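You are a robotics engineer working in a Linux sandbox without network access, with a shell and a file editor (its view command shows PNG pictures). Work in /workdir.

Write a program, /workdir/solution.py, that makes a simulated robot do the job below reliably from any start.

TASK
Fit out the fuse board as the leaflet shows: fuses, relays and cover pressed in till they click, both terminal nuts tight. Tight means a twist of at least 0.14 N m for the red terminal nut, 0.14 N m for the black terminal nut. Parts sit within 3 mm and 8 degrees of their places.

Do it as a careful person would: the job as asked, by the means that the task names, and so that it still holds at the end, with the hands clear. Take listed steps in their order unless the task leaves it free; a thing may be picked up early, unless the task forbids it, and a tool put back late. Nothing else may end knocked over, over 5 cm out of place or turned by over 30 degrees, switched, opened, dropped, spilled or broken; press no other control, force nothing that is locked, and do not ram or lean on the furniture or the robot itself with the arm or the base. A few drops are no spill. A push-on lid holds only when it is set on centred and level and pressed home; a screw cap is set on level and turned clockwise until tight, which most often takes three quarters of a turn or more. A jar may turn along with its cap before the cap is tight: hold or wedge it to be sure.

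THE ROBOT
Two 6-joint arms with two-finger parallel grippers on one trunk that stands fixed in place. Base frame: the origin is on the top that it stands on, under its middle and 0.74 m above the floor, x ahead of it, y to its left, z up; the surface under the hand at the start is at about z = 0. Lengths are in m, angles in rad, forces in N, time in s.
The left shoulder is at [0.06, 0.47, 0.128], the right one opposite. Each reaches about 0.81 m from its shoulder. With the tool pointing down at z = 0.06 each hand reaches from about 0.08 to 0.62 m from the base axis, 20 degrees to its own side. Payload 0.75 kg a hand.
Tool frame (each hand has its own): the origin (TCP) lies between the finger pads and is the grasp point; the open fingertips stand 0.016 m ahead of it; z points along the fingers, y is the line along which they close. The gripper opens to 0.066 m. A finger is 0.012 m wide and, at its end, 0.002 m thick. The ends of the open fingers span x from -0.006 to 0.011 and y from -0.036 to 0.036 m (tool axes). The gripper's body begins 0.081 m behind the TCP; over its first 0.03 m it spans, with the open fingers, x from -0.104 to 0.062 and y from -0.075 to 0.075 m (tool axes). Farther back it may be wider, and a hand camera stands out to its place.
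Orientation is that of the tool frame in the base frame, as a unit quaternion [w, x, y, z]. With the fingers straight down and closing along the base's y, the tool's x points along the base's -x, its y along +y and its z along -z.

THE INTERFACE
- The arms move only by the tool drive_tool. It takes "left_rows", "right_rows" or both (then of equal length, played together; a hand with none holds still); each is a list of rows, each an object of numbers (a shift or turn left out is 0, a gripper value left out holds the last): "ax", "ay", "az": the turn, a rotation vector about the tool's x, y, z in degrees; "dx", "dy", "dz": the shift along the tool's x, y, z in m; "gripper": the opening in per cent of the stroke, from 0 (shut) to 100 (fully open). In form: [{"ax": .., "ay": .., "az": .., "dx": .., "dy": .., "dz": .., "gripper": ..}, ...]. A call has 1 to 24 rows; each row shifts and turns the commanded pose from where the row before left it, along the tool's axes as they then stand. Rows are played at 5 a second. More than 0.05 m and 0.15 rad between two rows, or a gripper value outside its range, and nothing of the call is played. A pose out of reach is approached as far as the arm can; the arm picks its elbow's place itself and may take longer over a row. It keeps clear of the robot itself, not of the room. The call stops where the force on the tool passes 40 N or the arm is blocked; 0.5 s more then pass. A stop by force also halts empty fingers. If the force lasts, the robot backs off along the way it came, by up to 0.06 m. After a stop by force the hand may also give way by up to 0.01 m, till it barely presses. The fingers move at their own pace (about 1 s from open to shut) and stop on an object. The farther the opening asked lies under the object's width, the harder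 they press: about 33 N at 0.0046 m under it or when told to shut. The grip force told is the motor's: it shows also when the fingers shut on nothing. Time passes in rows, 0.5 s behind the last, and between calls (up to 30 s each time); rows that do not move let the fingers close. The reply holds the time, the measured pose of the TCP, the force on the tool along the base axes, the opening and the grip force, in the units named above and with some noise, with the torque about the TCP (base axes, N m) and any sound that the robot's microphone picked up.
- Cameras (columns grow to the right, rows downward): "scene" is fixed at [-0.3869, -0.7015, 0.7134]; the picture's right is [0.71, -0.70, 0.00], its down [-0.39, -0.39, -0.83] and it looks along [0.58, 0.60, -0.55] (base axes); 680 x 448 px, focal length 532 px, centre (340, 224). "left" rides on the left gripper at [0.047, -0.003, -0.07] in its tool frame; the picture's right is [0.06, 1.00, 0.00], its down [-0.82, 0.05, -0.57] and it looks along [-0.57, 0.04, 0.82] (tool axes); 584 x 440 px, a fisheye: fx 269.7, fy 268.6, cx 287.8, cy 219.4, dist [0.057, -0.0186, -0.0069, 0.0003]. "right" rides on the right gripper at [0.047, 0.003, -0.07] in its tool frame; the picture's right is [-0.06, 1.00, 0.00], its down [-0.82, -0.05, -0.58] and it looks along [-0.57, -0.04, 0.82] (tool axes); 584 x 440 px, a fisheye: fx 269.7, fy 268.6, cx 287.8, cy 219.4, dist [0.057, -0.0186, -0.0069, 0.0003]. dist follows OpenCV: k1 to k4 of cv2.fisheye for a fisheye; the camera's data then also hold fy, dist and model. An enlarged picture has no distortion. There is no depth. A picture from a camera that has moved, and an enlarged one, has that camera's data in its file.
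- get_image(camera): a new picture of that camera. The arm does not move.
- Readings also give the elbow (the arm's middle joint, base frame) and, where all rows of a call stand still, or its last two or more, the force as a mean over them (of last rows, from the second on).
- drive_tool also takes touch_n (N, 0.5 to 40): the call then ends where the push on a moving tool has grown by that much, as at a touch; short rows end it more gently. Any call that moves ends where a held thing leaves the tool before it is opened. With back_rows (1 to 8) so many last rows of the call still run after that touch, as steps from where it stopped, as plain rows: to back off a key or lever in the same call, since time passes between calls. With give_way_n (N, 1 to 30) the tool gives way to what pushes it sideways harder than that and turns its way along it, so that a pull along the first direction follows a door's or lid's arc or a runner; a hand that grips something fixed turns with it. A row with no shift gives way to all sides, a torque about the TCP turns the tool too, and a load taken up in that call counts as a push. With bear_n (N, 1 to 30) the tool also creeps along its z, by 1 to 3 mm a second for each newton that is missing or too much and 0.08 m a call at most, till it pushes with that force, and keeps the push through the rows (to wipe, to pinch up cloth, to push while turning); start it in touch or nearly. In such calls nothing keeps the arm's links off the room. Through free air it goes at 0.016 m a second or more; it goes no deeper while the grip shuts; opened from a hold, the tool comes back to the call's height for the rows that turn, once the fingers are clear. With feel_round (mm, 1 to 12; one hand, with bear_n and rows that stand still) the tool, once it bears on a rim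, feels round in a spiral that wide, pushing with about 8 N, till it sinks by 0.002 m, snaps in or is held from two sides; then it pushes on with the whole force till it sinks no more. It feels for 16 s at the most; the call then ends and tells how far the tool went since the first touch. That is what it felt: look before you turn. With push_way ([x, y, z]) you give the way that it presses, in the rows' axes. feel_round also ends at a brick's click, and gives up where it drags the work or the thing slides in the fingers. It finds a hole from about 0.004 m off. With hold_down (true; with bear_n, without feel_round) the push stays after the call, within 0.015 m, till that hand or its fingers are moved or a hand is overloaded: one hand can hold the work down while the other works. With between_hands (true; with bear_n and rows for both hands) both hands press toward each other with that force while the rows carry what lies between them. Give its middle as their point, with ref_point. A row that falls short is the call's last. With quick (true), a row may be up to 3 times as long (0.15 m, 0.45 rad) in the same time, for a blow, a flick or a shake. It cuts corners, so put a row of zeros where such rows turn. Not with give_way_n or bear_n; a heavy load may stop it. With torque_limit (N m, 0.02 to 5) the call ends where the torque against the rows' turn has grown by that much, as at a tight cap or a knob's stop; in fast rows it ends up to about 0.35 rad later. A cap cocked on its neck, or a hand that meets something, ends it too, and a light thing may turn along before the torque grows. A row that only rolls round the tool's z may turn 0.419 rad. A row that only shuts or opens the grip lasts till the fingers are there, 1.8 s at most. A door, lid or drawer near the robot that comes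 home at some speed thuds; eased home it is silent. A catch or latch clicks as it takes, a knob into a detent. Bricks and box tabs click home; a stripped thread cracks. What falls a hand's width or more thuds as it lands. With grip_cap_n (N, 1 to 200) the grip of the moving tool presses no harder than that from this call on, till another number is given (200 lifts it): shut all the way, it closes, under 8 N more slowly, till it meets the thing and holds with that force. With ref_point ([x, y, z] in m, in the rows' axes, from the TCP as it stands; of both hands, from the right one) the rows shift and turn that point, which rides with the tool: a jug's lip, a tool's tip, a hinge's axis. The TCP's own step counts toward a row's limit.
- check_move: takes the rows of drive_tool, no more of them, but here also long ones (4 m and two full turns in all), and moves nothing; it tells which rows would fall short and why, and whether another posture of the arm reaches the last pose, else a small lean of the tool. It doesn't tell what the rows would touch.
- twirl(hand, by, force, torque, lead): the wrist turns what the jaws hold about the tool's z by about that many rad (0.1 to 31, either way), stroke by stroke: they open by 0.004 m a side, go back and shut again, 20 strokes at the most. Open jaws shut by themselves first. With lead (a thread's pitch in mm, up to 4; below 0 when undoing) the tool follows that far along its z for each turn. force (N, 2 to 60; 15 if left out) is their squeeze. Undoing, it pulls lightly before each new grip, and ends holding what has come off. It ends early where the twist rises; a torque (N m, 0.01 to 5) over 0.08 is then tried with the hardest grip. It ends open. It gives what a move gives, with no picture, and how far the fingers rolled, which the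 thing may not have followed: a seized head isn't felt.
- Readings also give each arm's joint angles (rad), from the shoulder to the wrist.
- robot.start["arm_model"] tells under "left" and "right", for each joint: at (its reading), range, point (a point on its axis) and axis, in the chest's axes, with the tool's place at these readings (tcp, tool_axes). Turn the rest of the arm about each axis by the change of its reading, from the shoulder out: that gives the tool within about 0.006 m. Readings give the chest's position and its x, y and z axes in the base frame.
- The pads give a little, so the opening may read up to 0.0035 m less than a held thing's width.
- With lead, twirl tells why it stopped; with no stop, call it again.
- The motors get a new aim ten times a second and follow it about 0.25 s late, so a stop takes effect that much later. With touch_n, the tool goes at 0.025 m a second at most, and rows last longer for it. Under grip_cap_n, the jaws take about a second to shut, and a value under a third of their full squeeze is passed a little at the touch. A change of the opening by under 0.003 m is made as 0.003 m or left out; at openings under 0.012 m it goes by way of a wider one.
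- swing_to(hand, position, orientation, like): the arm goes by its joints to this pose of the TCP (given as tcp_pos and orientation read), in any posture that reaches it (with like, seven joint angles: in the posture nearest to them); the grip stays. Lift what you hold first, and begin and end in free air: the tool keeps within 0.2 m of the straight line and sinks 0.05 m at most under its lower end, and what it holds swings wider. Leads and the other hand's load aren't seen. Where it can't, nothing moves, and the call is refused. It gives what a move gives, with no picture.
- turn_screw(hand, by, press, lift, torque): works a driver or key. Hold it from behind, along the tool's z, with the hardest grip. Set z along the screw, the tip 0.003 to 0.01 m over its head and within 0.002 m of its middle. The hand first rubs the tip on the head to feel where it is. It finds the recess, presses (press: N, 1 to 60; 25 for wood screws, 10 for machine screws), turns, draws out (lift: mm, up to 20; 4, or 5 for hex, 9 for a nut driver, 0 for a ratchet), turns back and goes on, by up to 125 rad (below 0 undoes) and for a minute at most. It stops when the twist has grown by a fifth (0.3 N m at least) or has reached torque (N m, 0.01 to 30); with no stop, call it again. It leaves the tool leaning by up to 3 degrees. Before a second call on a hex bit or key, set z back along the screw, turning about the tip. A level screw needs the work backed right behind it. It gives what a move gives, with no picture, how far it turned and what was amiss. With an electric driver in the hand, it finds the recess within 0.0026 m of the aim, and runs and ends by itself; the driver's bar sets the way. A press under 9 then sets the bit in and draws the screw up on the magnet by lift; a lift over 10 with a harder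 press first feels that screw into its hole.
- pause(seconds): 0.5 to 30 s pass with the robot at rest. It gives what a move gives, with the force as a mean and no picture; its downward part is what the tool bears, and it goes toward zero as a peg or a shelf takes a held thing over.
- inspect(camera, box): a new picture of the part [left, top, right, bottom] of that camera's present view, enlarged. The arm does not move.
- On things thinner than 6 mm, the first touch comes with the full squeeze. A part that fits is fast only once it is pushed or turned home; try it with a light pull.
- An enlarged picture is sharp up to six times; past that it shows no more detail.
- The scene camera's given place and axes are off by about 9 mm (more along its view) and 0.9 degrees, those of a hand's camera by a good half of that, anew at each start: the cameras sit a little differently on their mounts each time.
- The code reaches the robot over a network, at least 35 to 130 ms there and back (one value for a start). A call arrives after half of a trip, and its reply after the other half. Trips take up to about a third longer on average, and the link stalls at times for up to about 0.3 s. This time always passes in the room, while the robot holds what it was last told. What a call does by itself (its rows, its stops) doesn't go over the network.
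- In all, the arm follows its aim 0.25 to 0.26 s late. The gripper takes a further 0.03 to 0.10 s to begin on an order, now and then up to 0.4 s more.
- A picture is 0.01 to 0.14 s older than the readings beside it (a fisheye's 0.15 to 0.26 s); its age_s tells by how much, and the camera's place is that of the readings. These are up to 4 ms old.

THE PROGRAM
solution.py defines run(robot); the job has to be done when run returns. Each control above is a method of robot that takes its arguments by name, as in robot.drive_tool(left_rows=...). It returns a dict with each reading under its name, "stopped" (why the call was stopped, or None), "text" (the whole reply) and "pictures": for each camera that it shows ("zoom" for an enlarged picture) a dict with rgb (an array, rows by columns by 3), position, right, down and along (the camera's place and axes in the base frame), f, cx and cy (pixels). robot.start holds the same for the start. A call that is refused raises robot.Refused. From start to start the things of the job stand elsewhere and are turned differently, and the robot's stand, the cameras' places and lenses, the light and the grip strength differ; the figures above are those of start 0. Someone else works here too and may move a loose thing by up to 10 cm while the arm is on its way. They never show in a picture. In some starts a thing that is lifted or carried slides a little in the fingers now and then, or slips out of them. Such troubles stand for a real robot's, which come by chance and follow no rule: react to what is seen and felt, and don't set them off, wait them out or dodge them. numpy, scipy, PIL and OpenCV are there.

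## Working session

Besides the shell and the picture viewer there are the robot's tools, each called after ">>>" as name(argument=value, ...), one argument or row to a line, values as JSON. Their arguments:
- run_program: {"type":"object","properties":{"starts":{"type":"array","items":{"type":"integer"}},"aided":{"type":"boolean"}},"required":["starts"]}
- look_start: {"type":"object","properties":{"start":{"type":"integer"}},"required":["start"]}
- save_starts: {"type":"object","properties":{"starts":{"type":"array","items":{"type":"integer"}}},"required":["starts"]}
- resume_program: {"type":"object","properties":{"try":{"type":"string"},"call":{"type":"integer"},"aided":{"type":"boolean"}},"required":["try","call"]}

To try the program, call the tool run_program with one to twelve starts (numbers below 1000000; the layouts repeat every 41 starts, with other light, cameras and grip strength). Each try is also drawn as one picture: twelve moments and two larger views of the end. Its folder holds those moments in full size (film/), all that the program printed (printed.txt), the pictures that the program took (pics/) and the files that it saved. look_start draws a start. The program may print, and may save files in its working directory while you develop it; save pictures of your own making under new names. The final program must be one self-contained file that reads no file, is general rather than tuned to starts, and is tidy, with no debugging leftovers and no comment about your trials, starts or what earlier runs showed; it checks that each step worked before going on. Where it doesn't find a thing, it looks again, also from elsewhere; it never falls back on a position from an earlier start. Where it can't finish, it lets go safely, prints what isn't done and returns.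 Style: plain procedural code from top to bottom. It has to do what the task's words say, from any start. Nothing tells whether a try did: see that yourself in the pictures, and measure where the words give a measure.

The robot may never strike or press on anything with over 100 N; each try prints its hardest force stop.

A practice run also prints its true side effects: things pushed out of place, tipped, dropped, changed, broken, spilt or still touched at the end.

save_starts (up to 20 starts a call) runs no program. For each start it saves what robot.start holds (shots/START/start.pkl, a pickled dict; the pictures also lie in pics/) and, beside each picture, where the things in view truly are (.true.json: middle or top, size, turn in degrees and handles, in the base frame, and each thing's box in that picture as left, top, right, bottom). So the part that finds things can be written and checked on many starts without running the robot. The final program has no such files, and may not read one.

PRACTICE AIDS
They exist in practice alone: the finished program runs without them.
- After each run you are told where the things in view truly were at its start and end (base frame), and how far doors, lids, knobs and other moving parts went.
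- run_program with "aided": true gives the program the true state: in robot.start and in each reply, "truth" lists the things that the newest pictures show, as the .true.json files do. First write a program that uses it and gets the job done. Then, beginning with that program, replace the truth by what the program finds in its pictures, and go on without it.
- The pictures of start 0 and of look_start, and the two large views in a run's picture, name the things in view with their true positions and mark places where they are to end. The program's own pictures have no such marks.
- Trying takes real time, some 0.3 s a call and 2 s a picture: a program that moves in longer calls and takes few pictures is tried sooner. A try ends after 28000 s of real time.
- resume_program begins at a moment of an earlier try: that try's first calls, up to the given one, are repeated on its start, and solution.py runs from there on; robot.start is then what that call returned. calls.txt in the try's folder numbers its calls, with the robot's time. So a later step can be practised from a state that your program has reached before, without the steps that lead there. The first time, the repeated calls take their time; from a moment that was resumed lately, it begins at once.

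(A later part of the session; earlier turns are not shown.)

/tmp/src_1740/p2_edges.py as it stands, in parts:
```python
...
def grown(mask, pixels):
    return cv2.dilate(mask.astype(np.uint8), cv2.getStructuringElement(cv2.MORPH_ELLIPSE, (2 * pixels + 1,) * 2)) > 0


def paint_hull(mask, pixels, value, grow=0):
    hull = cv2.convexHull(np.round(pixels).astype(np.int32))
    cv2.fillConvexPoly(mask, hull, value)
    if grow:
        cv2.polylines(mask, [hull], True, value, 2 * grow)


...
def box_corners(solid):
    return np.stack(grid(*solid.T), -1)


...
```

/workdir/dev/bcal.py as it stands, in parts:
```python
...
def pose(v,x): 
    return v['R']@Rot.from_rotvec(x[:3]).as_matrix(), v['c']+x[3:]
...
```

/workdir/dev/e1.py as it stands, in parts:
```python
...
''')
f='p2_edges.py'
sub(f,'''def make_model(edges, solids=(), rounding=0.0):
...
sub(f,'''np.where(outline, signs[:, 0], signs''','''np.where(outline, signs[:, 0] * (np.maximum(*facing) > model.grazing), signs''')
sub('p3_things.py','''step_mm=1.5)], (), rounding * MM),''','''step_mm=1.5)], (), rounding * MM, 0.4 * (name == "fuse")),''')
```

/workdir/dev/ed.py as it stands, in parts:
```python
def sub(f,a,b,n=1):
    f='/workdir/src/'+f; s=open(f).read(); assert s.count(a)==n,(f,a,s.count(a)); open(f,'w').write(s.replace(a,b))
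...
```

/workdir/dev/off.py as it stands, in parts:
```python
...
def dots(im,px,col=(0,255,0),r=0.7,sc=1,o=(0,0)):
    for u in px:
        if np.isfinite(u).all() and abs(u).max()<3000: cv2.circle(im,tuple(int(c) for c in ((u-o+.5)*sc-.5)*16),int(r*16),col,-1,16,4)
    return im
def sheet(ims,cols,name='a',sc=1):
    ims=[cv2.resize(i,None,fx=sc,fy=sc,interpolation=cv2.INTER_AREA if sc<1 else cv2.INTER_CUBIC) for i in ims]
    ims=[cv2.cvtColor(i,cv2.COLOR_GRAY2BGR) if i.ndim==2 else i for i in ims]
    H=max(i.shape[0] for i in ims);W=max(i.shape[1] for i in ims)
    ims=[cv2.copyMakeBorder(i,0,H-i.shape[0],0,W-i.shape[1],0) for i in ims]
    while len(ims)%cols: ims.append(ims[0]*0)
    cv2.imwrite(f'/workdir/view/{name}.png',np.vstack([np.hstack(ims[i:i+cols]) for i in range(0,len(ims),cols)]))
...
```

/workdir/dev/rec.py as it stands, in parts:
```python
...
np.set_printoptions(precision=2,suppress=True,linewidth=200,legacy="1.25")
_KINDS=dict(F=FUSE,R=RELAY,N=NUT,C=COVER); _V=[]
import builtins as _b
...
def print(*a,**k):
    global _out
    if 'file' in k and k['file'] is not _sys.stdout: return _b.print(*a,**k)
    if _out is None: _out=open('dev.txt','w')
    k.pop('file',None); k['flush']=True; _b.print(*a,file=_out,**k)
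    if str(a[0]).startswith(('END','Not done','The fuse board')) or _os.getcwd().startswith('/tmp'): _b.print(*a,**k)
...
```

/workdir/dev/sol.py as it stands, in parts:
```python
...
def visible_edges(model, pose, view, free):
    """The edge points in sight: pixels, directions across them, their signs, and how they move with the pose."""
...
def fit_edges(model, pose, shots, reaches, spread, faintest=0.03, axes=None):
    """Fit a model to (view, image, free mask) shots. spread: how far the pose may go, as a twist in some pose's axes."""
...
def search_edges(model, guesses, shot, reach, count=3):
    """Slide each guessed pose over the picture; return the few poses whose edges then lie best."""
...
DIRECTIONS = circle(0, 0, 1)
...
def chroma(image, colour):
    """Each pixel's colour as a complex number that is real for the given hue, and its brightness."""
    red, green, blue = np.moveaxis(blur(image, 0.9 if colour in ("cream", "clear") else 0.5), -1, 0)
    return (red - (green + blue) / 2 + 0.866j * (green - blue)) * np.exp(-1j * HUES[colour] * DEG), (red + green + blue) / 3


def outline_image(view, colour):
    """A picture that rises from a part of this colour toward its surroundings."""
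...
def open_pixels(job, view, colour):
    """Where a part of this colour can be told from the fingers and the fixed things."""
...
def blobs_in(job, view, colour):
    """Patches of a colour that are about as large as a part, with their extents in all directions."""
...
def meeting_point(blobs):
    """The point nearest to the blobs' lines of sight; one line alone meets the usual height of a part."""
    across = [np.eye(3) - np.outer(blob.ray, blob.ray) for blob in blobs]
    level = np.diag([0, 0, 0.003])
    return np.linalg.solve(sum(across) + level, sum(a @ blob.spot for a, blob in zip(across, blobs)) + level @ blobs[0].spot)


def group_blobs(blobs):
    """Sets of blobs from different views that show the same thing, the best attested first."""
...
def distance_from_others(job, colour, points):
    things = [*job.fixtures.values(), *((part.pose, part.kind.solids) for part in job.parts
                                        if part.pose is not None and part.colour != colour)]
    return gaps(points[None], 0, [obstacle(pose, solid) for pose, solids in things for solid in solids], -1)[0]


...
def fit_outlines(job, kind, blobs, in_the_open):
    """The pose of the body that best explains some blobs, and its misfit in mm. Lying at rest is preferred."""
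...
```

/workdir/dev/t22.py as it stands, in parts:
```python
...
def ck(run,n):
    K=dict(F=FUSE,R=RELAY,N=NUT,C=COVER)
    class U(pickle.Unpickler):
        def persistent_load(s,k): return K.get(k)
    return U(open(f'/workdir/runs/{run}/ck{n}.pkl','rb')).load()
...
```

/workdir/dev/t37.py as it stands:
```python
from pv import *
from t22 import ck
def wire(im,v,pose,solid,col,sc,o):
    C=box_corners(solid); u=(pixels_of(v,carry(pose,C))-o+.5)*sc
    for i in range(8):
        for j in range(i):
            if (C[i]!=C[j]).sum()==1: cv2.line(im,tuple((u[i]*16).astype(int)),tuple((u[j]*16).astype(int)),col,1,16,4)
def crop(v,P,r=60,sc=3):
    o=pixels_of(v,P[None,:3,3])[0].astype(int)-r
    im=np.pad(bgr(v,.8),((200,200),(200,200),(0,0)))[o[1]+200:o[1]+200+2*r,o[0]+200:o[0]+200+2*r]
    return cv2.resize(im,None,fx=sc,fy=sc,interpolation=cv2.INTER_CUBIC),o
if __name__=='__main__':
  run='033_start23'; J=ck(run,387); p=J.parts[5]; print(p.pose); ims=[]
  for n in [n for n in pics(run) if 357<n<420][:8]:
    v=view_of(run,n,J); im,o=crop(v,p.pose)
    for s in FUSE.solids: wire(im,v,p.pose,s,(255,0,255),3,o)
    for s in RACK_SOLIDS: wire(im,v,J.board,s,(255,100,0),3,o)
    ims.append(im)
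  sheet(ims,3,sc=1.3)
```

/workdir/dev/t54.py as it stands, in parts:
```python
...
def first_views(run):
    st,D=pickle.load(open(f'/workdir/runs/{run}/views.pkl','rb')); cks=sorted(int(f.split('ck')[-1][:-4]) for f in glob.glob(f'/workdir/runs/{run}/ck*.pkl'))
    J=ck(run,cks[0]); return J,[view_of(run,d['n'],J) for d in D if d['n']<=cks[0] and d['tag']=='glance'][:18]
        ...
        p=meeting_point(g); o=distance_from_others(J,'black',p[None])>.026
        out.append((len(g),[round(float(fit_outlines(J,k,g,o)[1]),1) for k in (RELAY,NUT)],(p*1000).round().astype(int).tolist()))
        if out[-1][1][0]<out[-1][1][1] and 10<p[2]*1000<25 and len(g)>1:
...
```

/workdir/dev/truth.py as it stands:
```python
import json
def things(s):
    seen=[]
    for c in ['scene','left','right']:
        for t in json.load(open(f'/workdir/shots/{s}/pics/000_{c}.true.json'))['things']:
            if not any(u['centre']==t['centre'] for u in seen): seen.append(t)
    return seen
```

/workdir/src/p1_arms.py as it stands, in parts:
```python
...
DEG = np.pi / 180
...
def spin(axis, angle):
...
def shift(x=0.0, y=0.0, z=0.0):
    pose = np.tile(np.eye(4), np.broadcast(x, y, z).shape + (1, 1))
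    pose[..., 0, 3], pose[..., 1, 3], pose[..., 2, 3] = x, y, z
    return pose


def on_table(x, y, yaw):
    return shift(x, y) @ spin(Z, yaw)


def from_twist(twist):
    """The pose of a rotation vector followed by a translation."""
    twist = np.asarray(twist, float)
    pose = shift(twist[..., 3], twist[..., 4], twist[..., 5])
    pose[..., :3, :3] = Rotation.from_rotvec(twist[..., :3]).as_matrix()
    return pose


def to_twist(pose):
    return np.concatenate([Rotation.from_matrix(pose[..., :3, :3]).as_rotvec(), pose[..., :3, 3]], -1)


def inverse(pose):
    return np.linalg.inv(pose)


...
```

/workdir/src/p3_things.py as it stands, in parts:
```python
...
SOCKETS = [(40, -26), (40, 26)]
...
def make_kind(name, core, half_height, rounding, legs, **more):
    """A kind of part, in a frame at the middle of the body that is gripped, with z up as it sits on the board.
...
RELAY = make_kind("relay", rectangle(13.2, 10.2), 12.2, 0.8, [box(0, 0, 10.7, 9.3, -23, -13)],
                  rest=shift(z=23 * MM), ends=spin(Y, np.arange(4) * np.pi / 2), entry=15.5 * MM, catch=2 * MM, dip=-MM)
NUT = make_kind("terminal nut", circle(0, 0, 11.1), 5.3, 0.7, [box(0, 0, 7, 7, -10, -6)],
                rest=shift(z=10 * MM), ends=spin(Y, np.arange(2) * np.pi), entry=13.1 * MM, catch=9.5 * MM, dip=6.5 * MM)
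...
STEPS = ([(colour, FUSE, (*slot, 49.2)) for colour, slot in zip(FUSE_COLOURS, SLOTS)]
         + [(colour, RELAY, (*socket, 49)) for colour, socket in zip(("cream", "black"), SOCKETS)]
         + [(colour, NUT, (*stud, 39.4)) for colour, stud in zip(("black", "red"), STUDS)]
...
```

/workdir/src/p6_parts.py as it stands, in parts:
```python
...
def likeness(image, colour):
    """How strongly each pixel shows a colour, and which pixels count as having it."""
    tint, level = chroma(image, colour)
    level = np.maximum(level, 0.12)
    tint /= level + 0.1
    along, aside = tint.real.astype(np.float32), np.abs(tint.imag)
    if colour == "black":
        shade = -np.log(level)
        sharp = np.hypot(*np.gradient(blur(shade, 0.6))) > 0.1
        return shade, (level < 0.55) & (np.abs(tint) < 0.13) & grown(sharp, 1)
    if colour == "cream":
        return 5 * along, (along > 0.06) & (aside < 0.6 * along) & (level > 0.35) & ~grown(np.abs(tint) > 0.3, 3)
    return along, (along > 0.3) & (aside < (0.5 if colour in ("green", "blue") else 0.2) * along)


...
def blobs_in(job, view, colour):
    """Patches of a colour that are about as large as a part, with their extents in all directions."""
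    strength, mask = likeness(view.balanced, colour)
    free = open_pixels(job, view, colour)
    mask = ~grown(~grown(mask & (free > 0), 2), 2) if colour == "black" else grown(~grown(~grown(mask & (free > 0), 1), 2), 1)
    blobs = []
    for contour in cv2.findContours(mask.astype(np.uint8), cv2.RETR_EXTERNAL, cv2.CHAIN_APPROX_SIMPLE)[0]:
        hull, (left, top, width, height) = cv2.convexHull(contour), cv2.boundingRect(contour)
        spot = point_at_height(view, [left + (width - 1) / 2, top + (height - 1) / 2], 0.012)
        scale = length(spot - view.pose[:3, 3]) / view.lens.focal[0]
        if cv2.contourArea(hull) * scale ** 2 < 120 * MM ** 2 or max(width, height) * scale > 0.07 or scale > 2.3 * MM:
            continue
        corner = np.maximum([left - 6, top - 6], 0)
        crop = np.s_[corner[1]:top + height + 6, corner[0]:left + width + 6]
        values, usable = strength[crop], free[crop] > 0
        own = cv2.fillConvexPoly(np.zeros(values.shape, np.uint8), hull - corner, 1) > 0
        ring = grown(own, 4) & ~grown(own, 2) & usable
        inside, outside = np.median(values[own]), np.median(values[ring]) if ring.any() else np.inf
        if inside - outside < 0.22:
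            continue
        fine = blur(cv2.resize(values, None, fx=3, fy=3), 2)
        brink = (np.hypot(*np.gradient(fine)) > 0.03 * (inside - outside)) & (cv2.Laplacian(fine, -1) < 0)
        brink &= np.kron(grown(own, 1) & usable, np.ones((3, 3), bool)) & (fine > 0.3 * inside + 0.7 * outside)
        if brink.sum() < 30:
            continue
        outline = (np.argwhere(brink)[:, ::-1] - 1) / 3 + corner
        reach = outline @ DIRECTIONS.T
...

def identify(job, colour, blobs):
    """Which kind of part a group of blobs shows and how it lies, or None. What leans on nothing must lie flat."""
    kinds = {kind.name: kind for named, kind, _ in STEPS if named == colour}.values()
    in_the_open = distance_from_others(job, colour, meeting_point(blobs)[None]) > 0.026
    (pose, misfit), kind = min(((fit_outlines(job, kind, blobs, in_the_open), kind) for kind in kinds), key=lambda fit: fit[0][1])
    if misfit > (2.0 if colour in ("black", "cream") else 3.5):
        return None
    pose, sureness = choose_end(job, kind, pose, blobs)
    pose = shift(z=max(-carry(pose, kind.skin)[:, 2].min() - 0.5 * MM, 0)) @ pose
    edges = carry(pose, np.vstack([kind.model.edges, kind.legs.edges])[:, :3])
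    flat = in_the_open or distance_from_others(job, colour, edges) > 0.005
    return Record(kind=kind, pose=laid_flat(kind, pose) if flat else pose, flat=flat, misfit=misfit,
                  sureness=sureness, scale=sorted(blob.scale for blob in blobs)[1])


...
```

View /workdir/view/a.png

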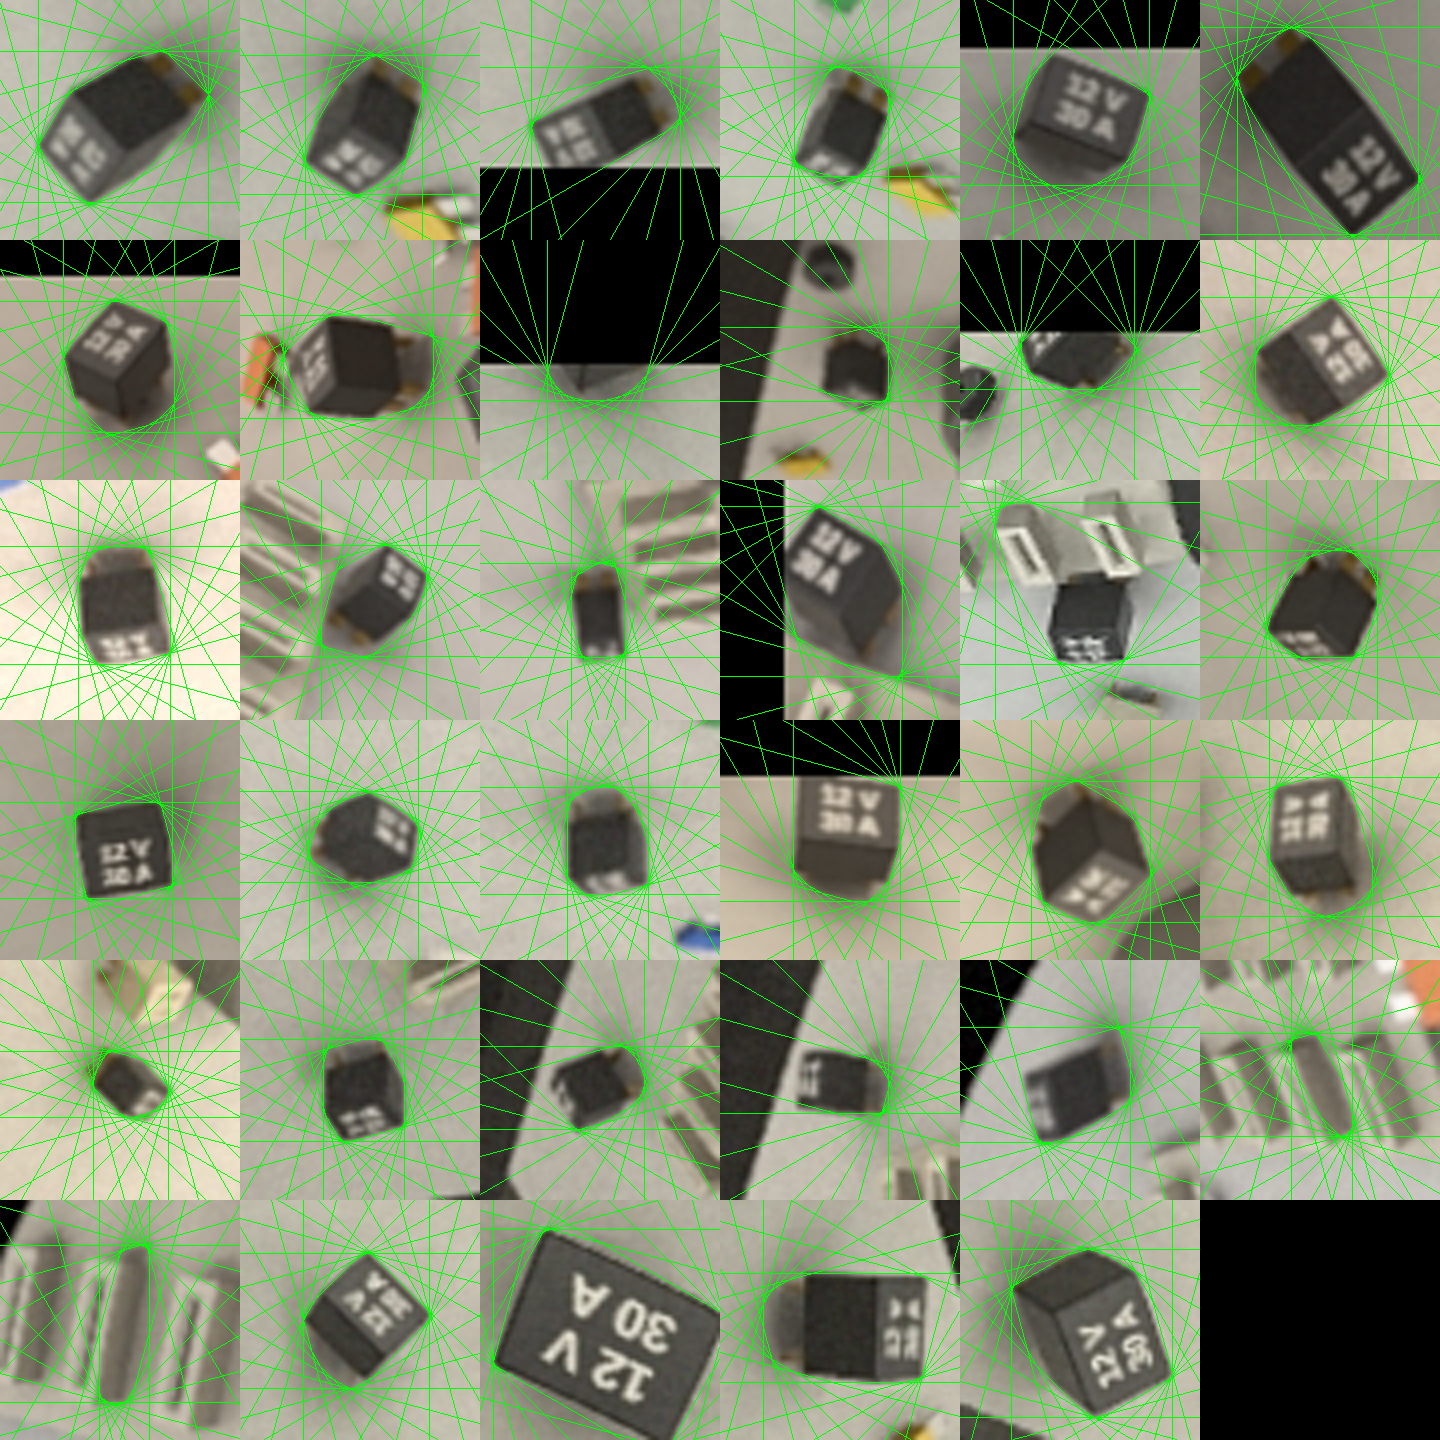

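```bash
cd /workdir/dev; grep -n "RELAY" ../src/*.py | cut -c1-170; python3 - <<'E'
from ed import *
sub('p2_edges.py','''def paint_hull(''','''def closed(mask, pixels):
    return ~grown(~grown(mask, pixels), pixels)


def paint_hull(''')
sub('p6_parts.py','''        return shade, (level < 0.55) & (np.abs(tint) < 0.13) & grown(sharp, 1)''','''        bulk = grown(~grown(~closed(level < 0.55, 2), 3), 4)
        return shade, (level < 0.55) & (np.abs(tint) < 0.13) & grown(sharp, 1) & bulk''')
sub('p6_parts.py','''mask = ~grown(~grown(mask & (free > 0), 2), 2) if colour == "black" else grown(~grown(~grown(mask & (free > 0), 1), 2), 1)''','''mask = closed(mask & (free > 0), 2) if colour == "black" else grown(~grown(~grown(mask & (free > 0), 1), 2), 1)''')
sub('p3_things.py','''NUT = make_kind(''','''DARK_RELAY = Record(**{**vars(RELAY), "hull": np.vstack([RELAY.hull, box_corners(RELAY.solids[1])])})
NUT = make_kind(''')
sub('p3_things.py','''+ [(colour, RELAY, (*socket, 49)) for colour, socket in zip(("cream", "black"), SOCKETS)]''','''+ [("cream", RELAY, (*SOCKETS[0], 49)), ("black", DARK_RELAY, (*SOCKETS[1], 49))]''')
E
sed -i 's/_KINDS=dict(F=FUSE,R=RELAY,/_KINDS=dict(F=FUSE,D=DARK_RELAY,R=RELAY,/' rec.py; sed -i 's/K=dict(F=FUSE,R=RELAY,/K=dict(F=FUSE,D=DARK_RELAY,R=RELAY,/' t22.py
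python3 build.py lib; sed -i 's/for k in (RELAY,NUT)/for k in (DARK_RELAY,NUT)/' t54.py
timeout 500 python3 t54.py 037_start{1,6,7} 038_start{8,9,11,15,16,17} 2>&1 | tail -20
```

```text
../src/p3_things.py:59:RELAY = make_kind("relay", rectangle(13.2, 10.2), 12.2, 0.8, [box(0, 0, 10.7, 9.3, -23, -13)],
../src/p3_things.py:71:         + [(colour, RELAY, (*socket, 49)) for colour, socket in zip(("cream", "black"), SOCKETS)]
037_start1 10 21 (6, [5.1, 0.9], [484, -217, 6]) (4, [6.3, 2.8], [282, 255, 7]) (4, [1.9, 5.9], [194, 162, 15]) (2, [7.3, 3.3], [314, 279, 27]) (2, [3.0, 6.7], [485, -407, 28])
037_start6 18 38 (7, [1.7, 5.6], [146, 85, 14]) (5, [4.5, 5.3], [275, -384, 55]) (4, [4.0, 3.7], [217, 104, -3]) (4, [4.9, 0.9], [55, -71, 8]) (3, [5.2, 2.5], [134, -9, 2]) (2, [6.7, 3.1], [274, -367, 54]) (2, [4.8, 4.0], [223, 101, 18])
037_start7 14 28 (9, [4.4, 1.6], [133, -67, 5]) (6, [3.4, 6.7], [297, -349, 55]) (3, [1.6, 4.5], [109, 9, 13])
038_start8 10 13 (4, [2.8, 8.2], [370, -343, 55]) (2, [1.7, 6.7], [90, 125, 18]) (2, [4.7, 1.4], [210, -488, 9])
038_start9 18 53 (6, [5.2, 0.8], [230, -434, 8]) (6, [3.3, 6.9], [419, 212, 14]) (5, [5.3, 3.2], [318, 144, 20]) (4, [3.6, 6.4], [407, -383, 56]) (4, [5.3, 3.0], [378, 168, 12]) (4, [5.0, 2.5], [317, 206, 14]) (3, [4.9, 3.3], [376, 129, 5]) (3, [5.7, 3.1], [379, 217, 23]) (3, [6.3, 3.6], [320, 258, 38]) (3, [5.0, 3.2], [319, 173, 15]) (2, [3.8, 4.3], [361, 77, 28])
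038_start11 18 32 (10, [4.8, 1.5], [196, -175, 7]) (6, [1.0, 7.1], [480, 143, 19]) (2, [2.7, 7.7], [334, -425, 45])
038_start15 18 29 (6, [5.4, 0.7], [213, -345, 9]) (6, [1.9, 5.7], [110, 18, 16]) (3, [3.2, 5.1], [442, -426, 41]) (2, [4.8, 3.3], [131, -20, 39]) (2, [3.5, 2.9], [349, 142, 5])
038_start16 18 38 (10, [4.6, 0.7], [268, -85, 8]) (7, [1.0, 5.7], [451, 372, 15]) (4, [3.6, 5.7], [356, -344, 52]) (3, [4.8, 3.0], [385, 256, 11]) (2, [4.3, 2.8], [-65, -417, 3])
038_start17 12 26 (8, [1.2, 4.0], [175, -30, 14]) (3, [4.7, 1.5], [123, -283, 5]) (3, [4.7, 2.8], [380, 217, -6]) (3, [3.2, 6.3], [287, -320, 52]) (2, [1.7, 6.3], [168, 458, 7]) (2, [2.9, 3.2], [349, 119, -1])
```

```bash
cd /workdir/dev; cat > t55.py <<'E'
from t54 import *
DS=[]
for run in sys.argv[1:]:
    J,V=first_views(run); B=[b for v in V for b in blobs_in(J,v,'black')]
    print(run)
    for g in group_blobs(B):
        p=meeting_point(g); S=[]
        for b in g:
            lv=chroma(b.view.balanced,'black')[1]; yy,xx=np.mgrid[:440,:584]; m=((np.stack([xx,yy],-1)@DIRECTIONS.T)<b.extents-1).all(-1)
            S.append(np.percentile(lv[m],[15,50]) if m.sum() else [9,9])
        print('  ',len(g),(p*1000).round(),np.round(np.array(S)[:,0],2),np.round(np.median(S,0),2))
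E
timeout 500 python3 t55.py 037_start{1,6,7} 038_start{8,9,11,15,16,17} 2>&1 | tail -80
```

```text
037_start1
   6 [ 484. -217.    6.] [0.19 0.15 0.22 0.17 0.17 0.17] [0.17 0.24]
   4 [282. 255.   7.] [0.27 0.31 0.28 0.09] [0.28 0.4 ]
   4 [194. 162.  15.] [0.17 0.19 0.17 0.17] [0.17 0.28]
   2 [314. 279.  27.] [0.38 0.35] [0.37 0.39]
   2 [ 485. -407.   28.] [0.36 0.31] [0.33 0.4 ]
037_start6
   7 [146.  85.  14.] [0.29 0.17 0.22 0.16 0.19 0.17 0.21] [0.19 0.28]
   5 [ 275. -384.   55.] [0.36 0.39 0.35 0.35 0.45] [0.36 0.44]
   4 [217. 104.  -3.] [0.27 0.3  0.32 0.25] [0.29 0.41]
   4 [ 55. -71.   8.] [0.15 0.15 0.21 0.12] [0.15 0.27]
   3 [134.  -9.   2.] [0.36 0.27 0.25] [0.27 0.37]
   2 [ 274. -367.   54.] [0.34 0.31] [0.33 0.35]
   2 [223. 101.  18.] [0.23 0.42] [0.32 0.43]
037_start7
   9 [133. -67.   5.] [0.27 0.13 0.18 0.27 0.14 0.22 0.18 0.14 0.18] [0.18 0.38]
   6 [ 297. -349.   55.] [0.31 0.3  0.31 0.32 0.29 0.38] [0.31 0.37]
   3 [109.   9.  13.] [0.28 0.18 0.2 ] [0.2  0.21]
038_start8
   4 [ 370. -343.   55.] [0.32 0.34 0.32 0.34] [0.33 0.37]
   2 [ 90. 125.  18.] [0.21 0.21] [0.21 0.3 ]
   2 [ 210. -488.    9.] [0.17 0.14] [0.15 0.25]
038_start9
   6 [ 230. -434.    8.] [0.17 0.15 0.21 0.16 0.24 0.2 ] [0.19 0.26]
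   6 [419. 212.  14.] [0.18 0.16 0.17 0.23 0.18 0.2 ] [0.18 0.31]
   5 [318. 144.  20.] [0.41 0.43 0.42 0.41 0.41] [0.41 0.46]
   4 [ 407. -383.   56.] [0.34 0.44 0.34 0.44] [0.39 0.49]
   4 [378. 168.  12.] [0.35 0.39 0.41 0.37] [0.38 0.45]
   4 [317. 206.  14.] [0.42 0.43 0.42 0.4 ] [0.42 0.46]
   3 [376. 129.   5.] [0.45 0.43 0.4 ] [0.43 0.46]
   3 [379. 217.  23.] [0.41 0.38 0.4 ] [0.4  0.44]
   3 [320. 258.  38.] [0.49 0.51 0.5 ] [0.5  0.53]
   3 [319. 173.  15.] [0.42 0.43 0.4 ] [0.42 0.47]
   2 [361.  77.  28.] [0.4  0.34] [0.37 0.45]
038_start11
   10 [ 196. -175.    7.] [0.17 0.16 0.13 0.18 0.17 0.16 0.18 0.16 0.23 0.15] [0.16 0.35]
   6 [480. 143.  19.] [0.21 0.26 0.22 0.18 0.18 0.24] [0.21 0.24]
   2 [ 334. -425.   45.] [0.35 0.4 ] [0.37 0.42]
038_start15
   6 [ 213. -345.    9.] [0.18 0.14 0.17 0.22 0.27 0.19] [0.19 0.28]
   6 [110.  18.  16.] [0.23 0.19 0.23 0.19 0.2  0.2 ] [0.2  0.27]
   3 [ 442. -426.   41.] [0.37 0.48 0.42] [0.42 0.45]
   2 [131. -20.  39.] [0.21 0.35] [0.28 0.35]
   2 [349. 142.   5.] [0.19 0.27] [0.23 0.36]
038_start16
   10 [268. -85.   8.] [0.27 0.12 0.25 0.31 0.14 0.18 0.25 0.19 0.15 0.16] [0.19 0.3 ]
   7 [451. 372.  15.] [0.17 0.19 0.19 0.19 0.2  0.19 0.29] [0.19 0.23]
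   4 [ 356. -344.   52.] [0.37 0.42 0.38 0.41] [0.39 0.47]
   3 [385. 256.  11.] [0.36 0.43 0.39] [0.39 0.43]
   2 [ -65. -417.    3.] [0.22 0.33] [0.27 0.3 ]
038_start17
   8 [175. -30.  14.] [0.23 0.3  0.16 0.26 0.29 0.17 0.31 0.2 ] [0.25 0.37]
   3 [ 123. -283.    5.] [0.14 0.14 0.26] [0.14 0.31]
   3 [380. 217.  -6.] [0.28 0.34 0.28] [0.28 0.4 ]
   3 [ 287. -320.   52.] [0.3  0.27 0.33] [0.3  0.41]
   2 [168. 458.   7.] [0.28 0.28] [0.28 0.32]
   2 [349. 119.  -1.] [0.43 0.27] [0.35 0.47]
```

```bash
cd /workdir/dev; cat > t56.py <<'E'
from t54 import *
def trace(job,kind,pose,blobs):
    shots=[(b.view,outline_image(b.view,'black'),open_pixels(job,b.view,'black')) for b in sorted(blobs,key=lambda b:b.scale/(b.whole.mean()+.01))[:3]]
    best=None
    for yaw in np.arange(0,180,180 if kind is NUT else 15)*DEG:
        start=shift(*pose[:3,3])@spin(Z,yaw)@shift(*-pose[:3,3])@pose
        fits=[fit_edges(kind.model,(search_edges(kind.model,[start],s,8) or [start])[0],[s],[3,2,2,1.5],np.r_[.02,.02,.1,.003,.003,.001],.12,np.eye(4)) for s in shots]
        sc=np.mean([f.share for f in fits])
        if best is None or sc>best[0]: best=sc,fits,shots
    return best
ims=[]
for run in sys.argv[1:]:
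    J,V=first_views(run); B=[b for v in V for b in blobs_in(J,v,'black')]
    print(run)
    for g in group_blobs(B):
        p=meeting_point(g); o=distance_from_others(J,'black',p[None])>.026; out=[]; t=time.time()
        for k in (RELAY,NUT):
            P,m=fit_outlines(J,k,g,o); sc,fits,shots=trace(J,k,on_table(*p[:2],0)@k.rest,g) ; out+=[round(float(m),1),np.array([f.share for f in fits])]
            if sc>.6:
              for f,s in zip(fits,shots):
                im,oo=crop(s[0],f.pose,30,3); dots(im,visible_edges(k.model,f.pose,s[0],s[2]).pixels,sc=3,o=oo); ims.append(im)
        print('  ',len(g),(p*1000).round(),*out,round(time.time()-t,1))
sheet(ims,9)
E
timeout 550 python3 t56.py 037_start{1,6,7} 038_start{8,9,11,15,16,17} 2>&1 | tail -80
```

```text
037_start1
   6 [ 484. -217.    6.] 4.5 [0.27 0.34 0.29] 0.9 [0.42 1.   0.97] 1.2
   4 [282. 255.   7.] 6.0 [0.65 0.55 0.4 ] 2.8 [0.32 0.26 0.39] 1.0
   4 [194. 162.  15.] 1.7 [0.82 0.9  0.95] 5.9 [0.55 0.45 0.66] 1.0
   2 [314. 279.  27.] 6.9 [0.38 0.61] 3.3 [0.39 0.39] 0.6
   2 [ 485. -407.   28.] 4.8 [0.36 1.  ] 6.7 [0.58 0.17] 0.6
037_start6
   7 [146.  85.  14.] 2.7 [0.93 0.99 0.83] 5.6 [0.68 0.5  0.47] 1.2
   5 [ 275. -384.   55.] 4.5 [0.43 0.15 0.33] 5.3 [0.34 0.   0.  ] 1.1
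   4 [217. 104.  -3.] 3.8 [0.43 0.25 0.38] 3.7 [0.42 0.16 0.24] 0.9
   4 [ 55. -71.   8.] 4.2 [0.39 0.42 0.36] 0.9 [0.97 0.39 1.  ] 1.0
   3 [134.  -9.   2.] 5.0 [0.51 0.36 0.5 ] 2.5 [0.26 0.37 0.12] 0.9
   2 [ 274. -367.   54.] 6.6 [0.2  0.12] 3.1 [0. 0.] 0.6
   2 [223. 101.  18.] 4.7 [0.36 0.51] 4.0 [0.29 0.21] 0.6
037_start7
   9 [133. -67.   5.] 4.0 [0.22 0.35 0.29] 1.6 [0.84 0.82 0.97] 1.3
   6 [ 297. -349.   55.] 4.4 [0.33 0.29 0.15] 6.7 [0.05 0.13 0.16] 1.1
   3 [109.   9.  13.] 1.9 [0.72 1.   0.86] 4.5 [0.52 0.8  0.25] 0.9
038_start8
   4 [ 370. -343.   55.] 4.9 [0.29 0.18 0.34] 8.2 [0. 0. 0.] 0.9
   2 [ 90. 125.  18.] 1.6 [0.88 0.92] 6.7 [0.39 0.47] 0.7
   2 [ 210. -488.    9.] 4.2 [0.52 0.45] 1.4 [0.71 0.24] 0.9
038_start9
   6 [ 230. -434.    8.] 4.8 [0.27 0.33 0.37] 0.8 [1.   1.   0.58] 1.7
   6 [419. 212.  14.] 4.4 [0.84 0.75 0.72] 6.9 [0.34 0.61 0.37] 1.6
   5 [318. 144.  20.] 5.1 [0.34 0.49 0.55] 3.2 [0.24 0.13 0.18] 1.5
   4 [ 407. -383.   56.] 4.4 [0.34 0.28 0.1 ] 6.4 [0.18 0.   0.  ] 1.4
   4 [378. 168.  12.] 5.1 [0.45 0.58 0.41] 3.0 [0.13 0.5  0.42] 1.5
   4 [317. 206.  14.] 4.8 [0.34 0.59 0.53] 2.5 [0.39 0.5  0.47] 1.4
   3 [376. 129.   5.] 4.8 [0.32 0.48 0.26] 3.3 [0.45 0.18 0.29] 1.3
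   3 [379. 217.  23.] 5.5 [0.49 0.55 0.44] 3.1 [0.37 0.37 0.37] 1.3
   3 [320. 258.  38.] 6.2 [0.27 0.3  0.32] 3.6 [0.18 0.34 0.26] 1.3
   3 [319. 173.  15.] 4.9 [0.48 0.42 0.28] 3.2 [0.29 0.34 0.32] 1.4
   2 [361.  77.  28.] 3.9 [0.24 0.21] 4.3 [0.08 0.11] 0.9
038_start11
   10 [ 196. -175.    7.] 4.2 [0.24 0.28 0.28] 1.5 [0.5  0.42 0.47] 2.0
   6 [480. 143.  19.] 1.4 [0.92 0.61 1.  ] 7.1 [0.16 0.32 0.18] 1.6
   2 [ 334. -425.   45.] 3.8 [0.27 0.24] 7.7 [0.18 0.  ] 0.8
038_start15
   6 [ 213. -345.    9.] 4.7 [0.25 0.3  0.28] 0.7 [1. 1. 1.] 1.2
   6 [110.  18.  16.] 1.7 [0.91 0.89 0.35] 5.7 [0.34 0.37 0.53] 1.7
   3 [ 442. -426.   41.] 4.0 [0.46 0.34 0.1 ] 5.1 [0.24 0.45 0.  ] 1.3
   2 [131. -20.  39.] 4.8 [0.04 0.15] 3.3 [0. 0.] 0.8
   2 [349. 142.   5.] 3.4 [0.28 0.37] 2.9 [0.29 0.29] 0.9
038_start16
   10 [268. -85.   8.] 4.1 [0.49 0.23 0.26] 0.7 [0.89 1.   1.  ] 0.6
   7 [451. 372.  15.] 1.7 [0.86 0.91 1.  ] 5.7 [0.34 0.82 0.47] 0.9
   4 [ 356. -344.   52.] 4.2 [0.35 0.32 0.37] 5.7 [0.08 0.37 0.24] 0.8
   3 [385. 256.  11.] 4.4 [0.39 0.33 0.43] 3.0 [0.29 0.24 0.42] 0.7
   2 [ -65. -417.    3.] 4.3 [0.33 0.37] 2.8 [0.13 0.28] 0.5
038_start17
   8 [175. -30.  14.] 1.9 [1.   0.86 0.99] 4.0 [0.53 0.21 0.16] 1.0
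   3 [ 123. -283.    5.] 3.9 [0.42 0.35 0.53] 1.5 [1.   0.45 1.  ] 0.8
   3 [380. 217.  -6.] 3.9 [0.46 0.41 0.42] 2.8 [0.29 0.47 0.24] 0.8
   3 [ 287. -320.   52.] 4.4 [0.32 0.34 0.14] 6.3 [0.45 0.24 0.03] 0.8
   2 [168. 458.   7.] 2.3 [0.67 0.5 ] 6.3 [0.11 0.47] 0.4
   2 [349. 119.  -1.] 3.0 [0.68 0.43] 3.2 [0.13 0.45] 0.5
```

View /workdir/view/a.png

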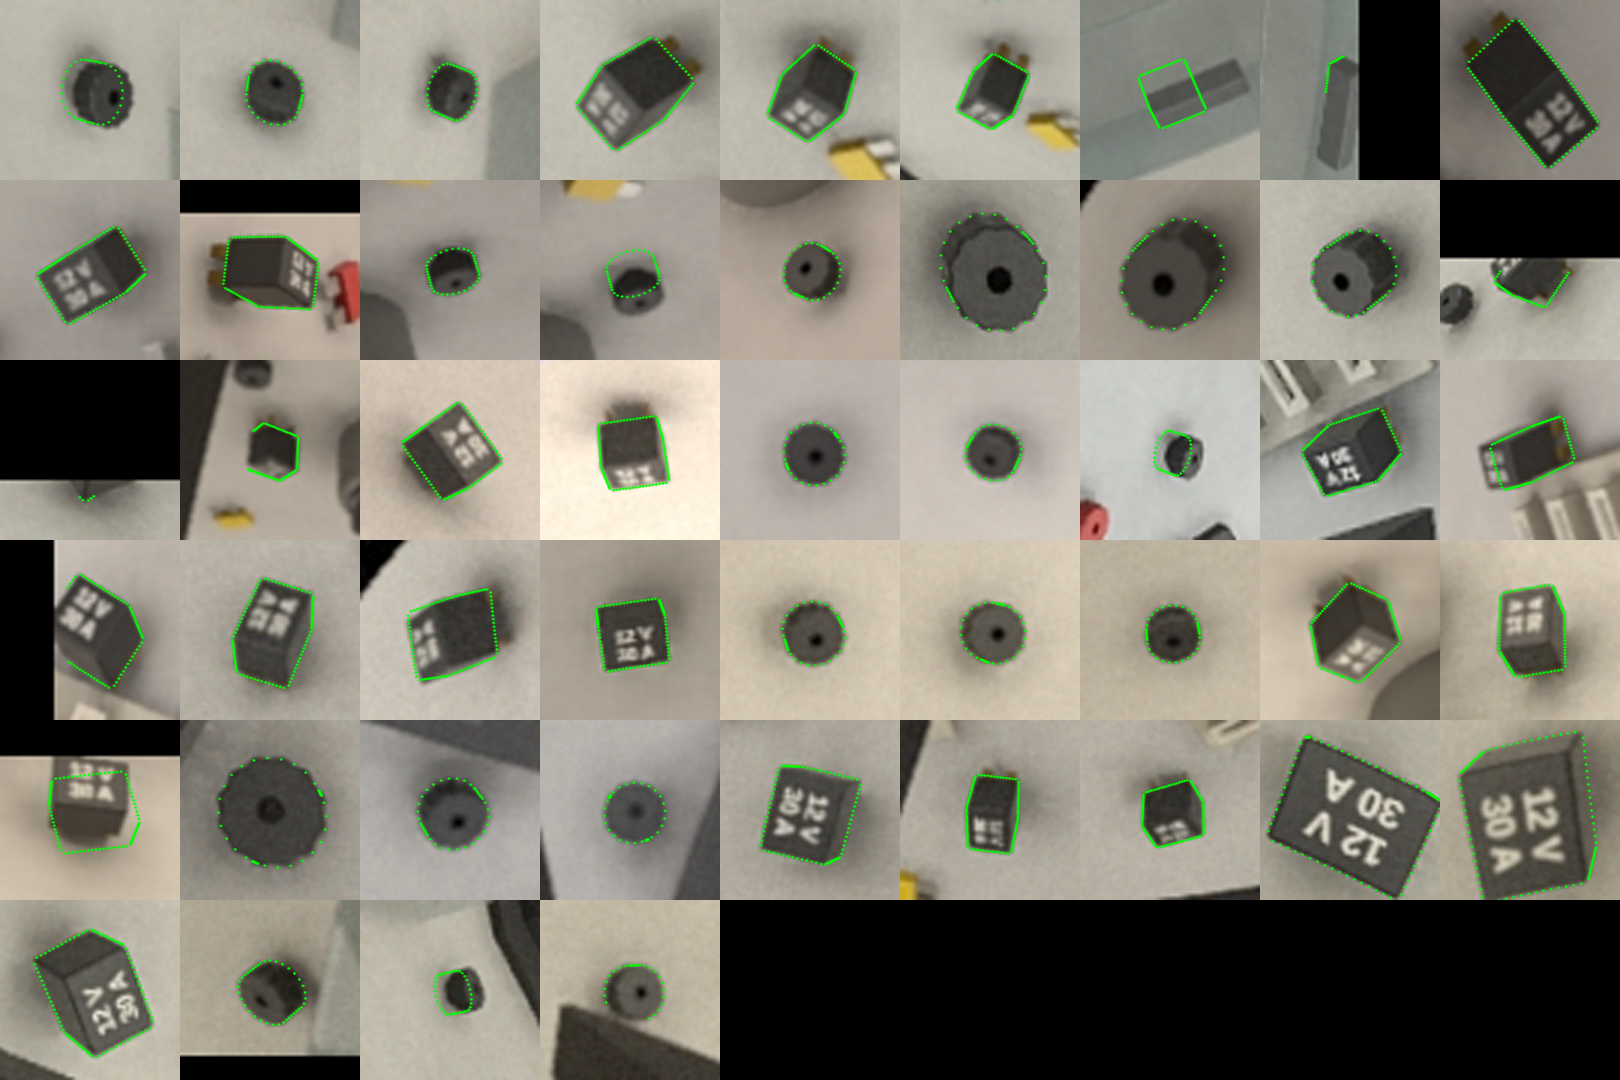

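```bash
cd /workdir/dev; python3 - <<'E'
from ed import *
sub('p3_things.py','''DARK_RELAY = Record(**{**vars(RELAY), "hull": np.vstack([RELAY.hull, box_corners(RELAY.solids[1])])})\n''','')
sub('p3_things.py','''+ [("cream", RELAY, (*SOCKETS[0], 49)), ("black", DARK_RELAY, (*SOCKETS[1], 49))]''','''+ [(colour, RELAY, (*socket, 49)) for colour, socket in zip(("cream", "black"), SOCKETS)]''')
sub('p6_parts.py','''        if inside - outside < 0.22:''','''        if inside - outside < 0.22 or colour == "black" and np.percentile(values[own], 85) < 1.08:''')
sub('p6_parts.py','''def identify(job, colour, blobs):''','''def standing_relay(job, blobs):
    """The pose of the black relay if it stands where the blobs are. They take in its shadow, so its edges are traced."""
    views = [blob.view for blob in sorted(blobs, key=lambda blob: blob.scale / (blob.whole.mean() + 0.01))[:3]]
    shots = [(view, outline_image(view, "black"), open_pixels(job, view, "black")) for view in views]
    trials = [[fit_edges(RELAY.model, start, [shot], [3, 2, 2, 1.5], np.r_[0.005, 0.005, 0.1, 0.003, 0.003, 0.001], 0.12, np.eye(4))
               for shot in shots for start in search_edges(RELAY.model, [guess], shot, 8)]
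              for guess in on_table(*meeting_point(blobs)[:2], np.arange(0, 180, 15) * DEG) @ RELAY.rest]
    good = max(([fit for fit in fits if fit.share > 0.7] for fits in trials), key=lambda fits: sum(fit.matched for fit in fits))
    if len(good) < 2 or sum(fit.matched for fit in good) < 110:
        return None
    twists = [to_twist(inverse(good[0].pose) @ fit.pose) for fit in good]
    return good[0].pose @ from_twist(np.average(twists, 0, [fit.matched for fit in good]))


def identify(job, colour, blobs):''')
sub('p6_parts.py','''    (pose, misfit), kind = min(((fit_outlines(job, kind, blobs, in_the_open), kind) for kind in kinds), key=lambda fit: fit[0][1])
''','''    pose, misfit, kind = standing_relay(job, blobs) if colour == "black" else None, 0.5, RELAY
    if pose is None:
        pose, misfit, kind = min(((*fit_outlines(job, kind, blobs, in_the_open), kind) for kind in kinds), key=lambda fit: fit[1])
''')
E
sed -i 's/D=DARK_RELAY,//' rec.py t22.py; python3 build.py lib
cat > t57.py <<'E'
from t54 import *
for run in sys.argv[1:]:
    J,V=first_views(run); B=[b for v in V for b in blobs_in(J,v,'black')]; out=[]; t=time.time()
    for g in group_blobs(B):
        f=identify(J,'black',g); out.append((len(g),f and (f.kind.name[:5],round(float(f.misfit),2),(f.pose[:3,3]*1000).round(1).tolist(),round(float(np.arctan2(f.pose[1,0],f.pose[0,0])/DEG%180)))))
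    s=int(run.split('start')[1])
    print(run,len(V),len(B),*out,round(time.time()-t,1),'\n     ',[(t['name'],t['centre'],t.get('turn')) for t in truth.things(s) if 'black' in t['name'] or 'relay' in t['name']],flush=True)
E
timeout 500 python3 t57.py 037_start{1,6,7} 038_start{8,9,11,15,16,17} 2>&1 | tail -20
```

```text
037_start1 10 15 (6, ('termi', 0.91, [483.5, -217.0, 10.0], 0)) (4, None) (4, ('relay', 0.5, [193.7, 162.0, 23.0], 115)) 3.2 
      [('black relay', [0.195, 0.16, 0.018], None), ('cream relay', [0.276, 0.263, 0.018], None), ('black terminal nut', [0.481, -0.216, 0.008], None)]
037_start6 18 28 (7, ('relay', 0.5, [146.1, 84.2, 23.0], 77)) (4, None) (4, ('termi', 0.9, [54.1, -72.4, 10.0], 0)) (2, None) (2, None) 4.6 
      [('black relay', [0.147, 0.082, 0.018], None), ('cream relay', [0.127, -0.007, 0.018], None)]
037_start7 14 23 (9, ('termi', 1.64, [134.2, -65.4, 10.0], 0)) (5, None) (3, ('relay', 1.87, [103.8, 4.6, 23.0], 120)) 3.9 
      [('black relay', [0.096, 0.003, 0.018], None), ('cream relay', [0.421, 0.207, 0.018], None), ('black terminal nut', [0.125, -0.068, 0.008], None)]
038_start8 10 12 (3, None) (2, ('relay', 0.5, [88.0, 127.7, 23.0], 67)) (2, ('termi', 1.35, [210.7, -489.9, 10.0], 0)) 2.4 
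      [('black relay', [0.092, 0.128, 0.018], None), ('cream relay', [0.391, 0.269, 0.018], None), ('black terminal nut', [0.21, -0.492, 0.008], None)]
038_start9 18 21 (6, ('termi', 0.82, [230.4, -434.0, 10.0], 0)) (6, ('relay', 0.5, [419.1, 212.6, 22.5], 87)) 2.3 
      [('black relay', [0.423, 0.211, 0.018], None), ('cream relay', [0.515, 0.197, 0.018], None), ('black terminal nut', [0.233, -0.436, 0.008], None)]
038_start11 18 25 (10, ('termi', 1.51, [196.2, -176.1, 10.0], 0)) (6, ('relay', 0.5, [479.1, 143.4, 23.0], 4)) 2.6 
      [('black relay', [0.483, 0.139, 0.018], None), ('cream relay', [0.232, 0.182, 0.018], None), ('black terminal nut', [0.196, -0.176, 0.008], None)]
038_start15 18 24 (6, ('termi', 0.68, [213.4, -345.4, 10.0], 0)) (6, ('relay', 0.5, [107.9, 17.6, 23.0], 116)) (2, None) (2, None) 3.2 
      [('black relay', [0.107, 0.017, 0.018], None), ('cream relay', [0.076, -0.047, 0.018], None), ('black terminal nut', [0.213, -0.347, 0.008], None)]
038_start16 18 25 (10, ('termi', 0.7, [267.2, -84.5, 10.0], 0)) (7, ('relay', 0.5, [449.8, 372.3, 23.0], 171)) (2, None) 2.6 
      [('black relay', [0.445, 0.371, 0.018], None), ('cream relay', [0.196, 0.051, 0.018], None), ('black terminal nut', [0.262, -0.083, 0.008], None)]
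038_start17 12 21 (8, ('relay', 0.5, [174.7, -29.1, 23.0], 120)) (3, ('termi', 1.46, [122.8, -282.6, 10.0], 0)) (3, None) (2, None) 3.7 
      [('black relay', [0.175, -0.029, 0.018], None), ('cream relay', [0.229, 0.304, 0.018], None), ('black terminal nut', [0.127, -0.281, 0.008], None)]
```

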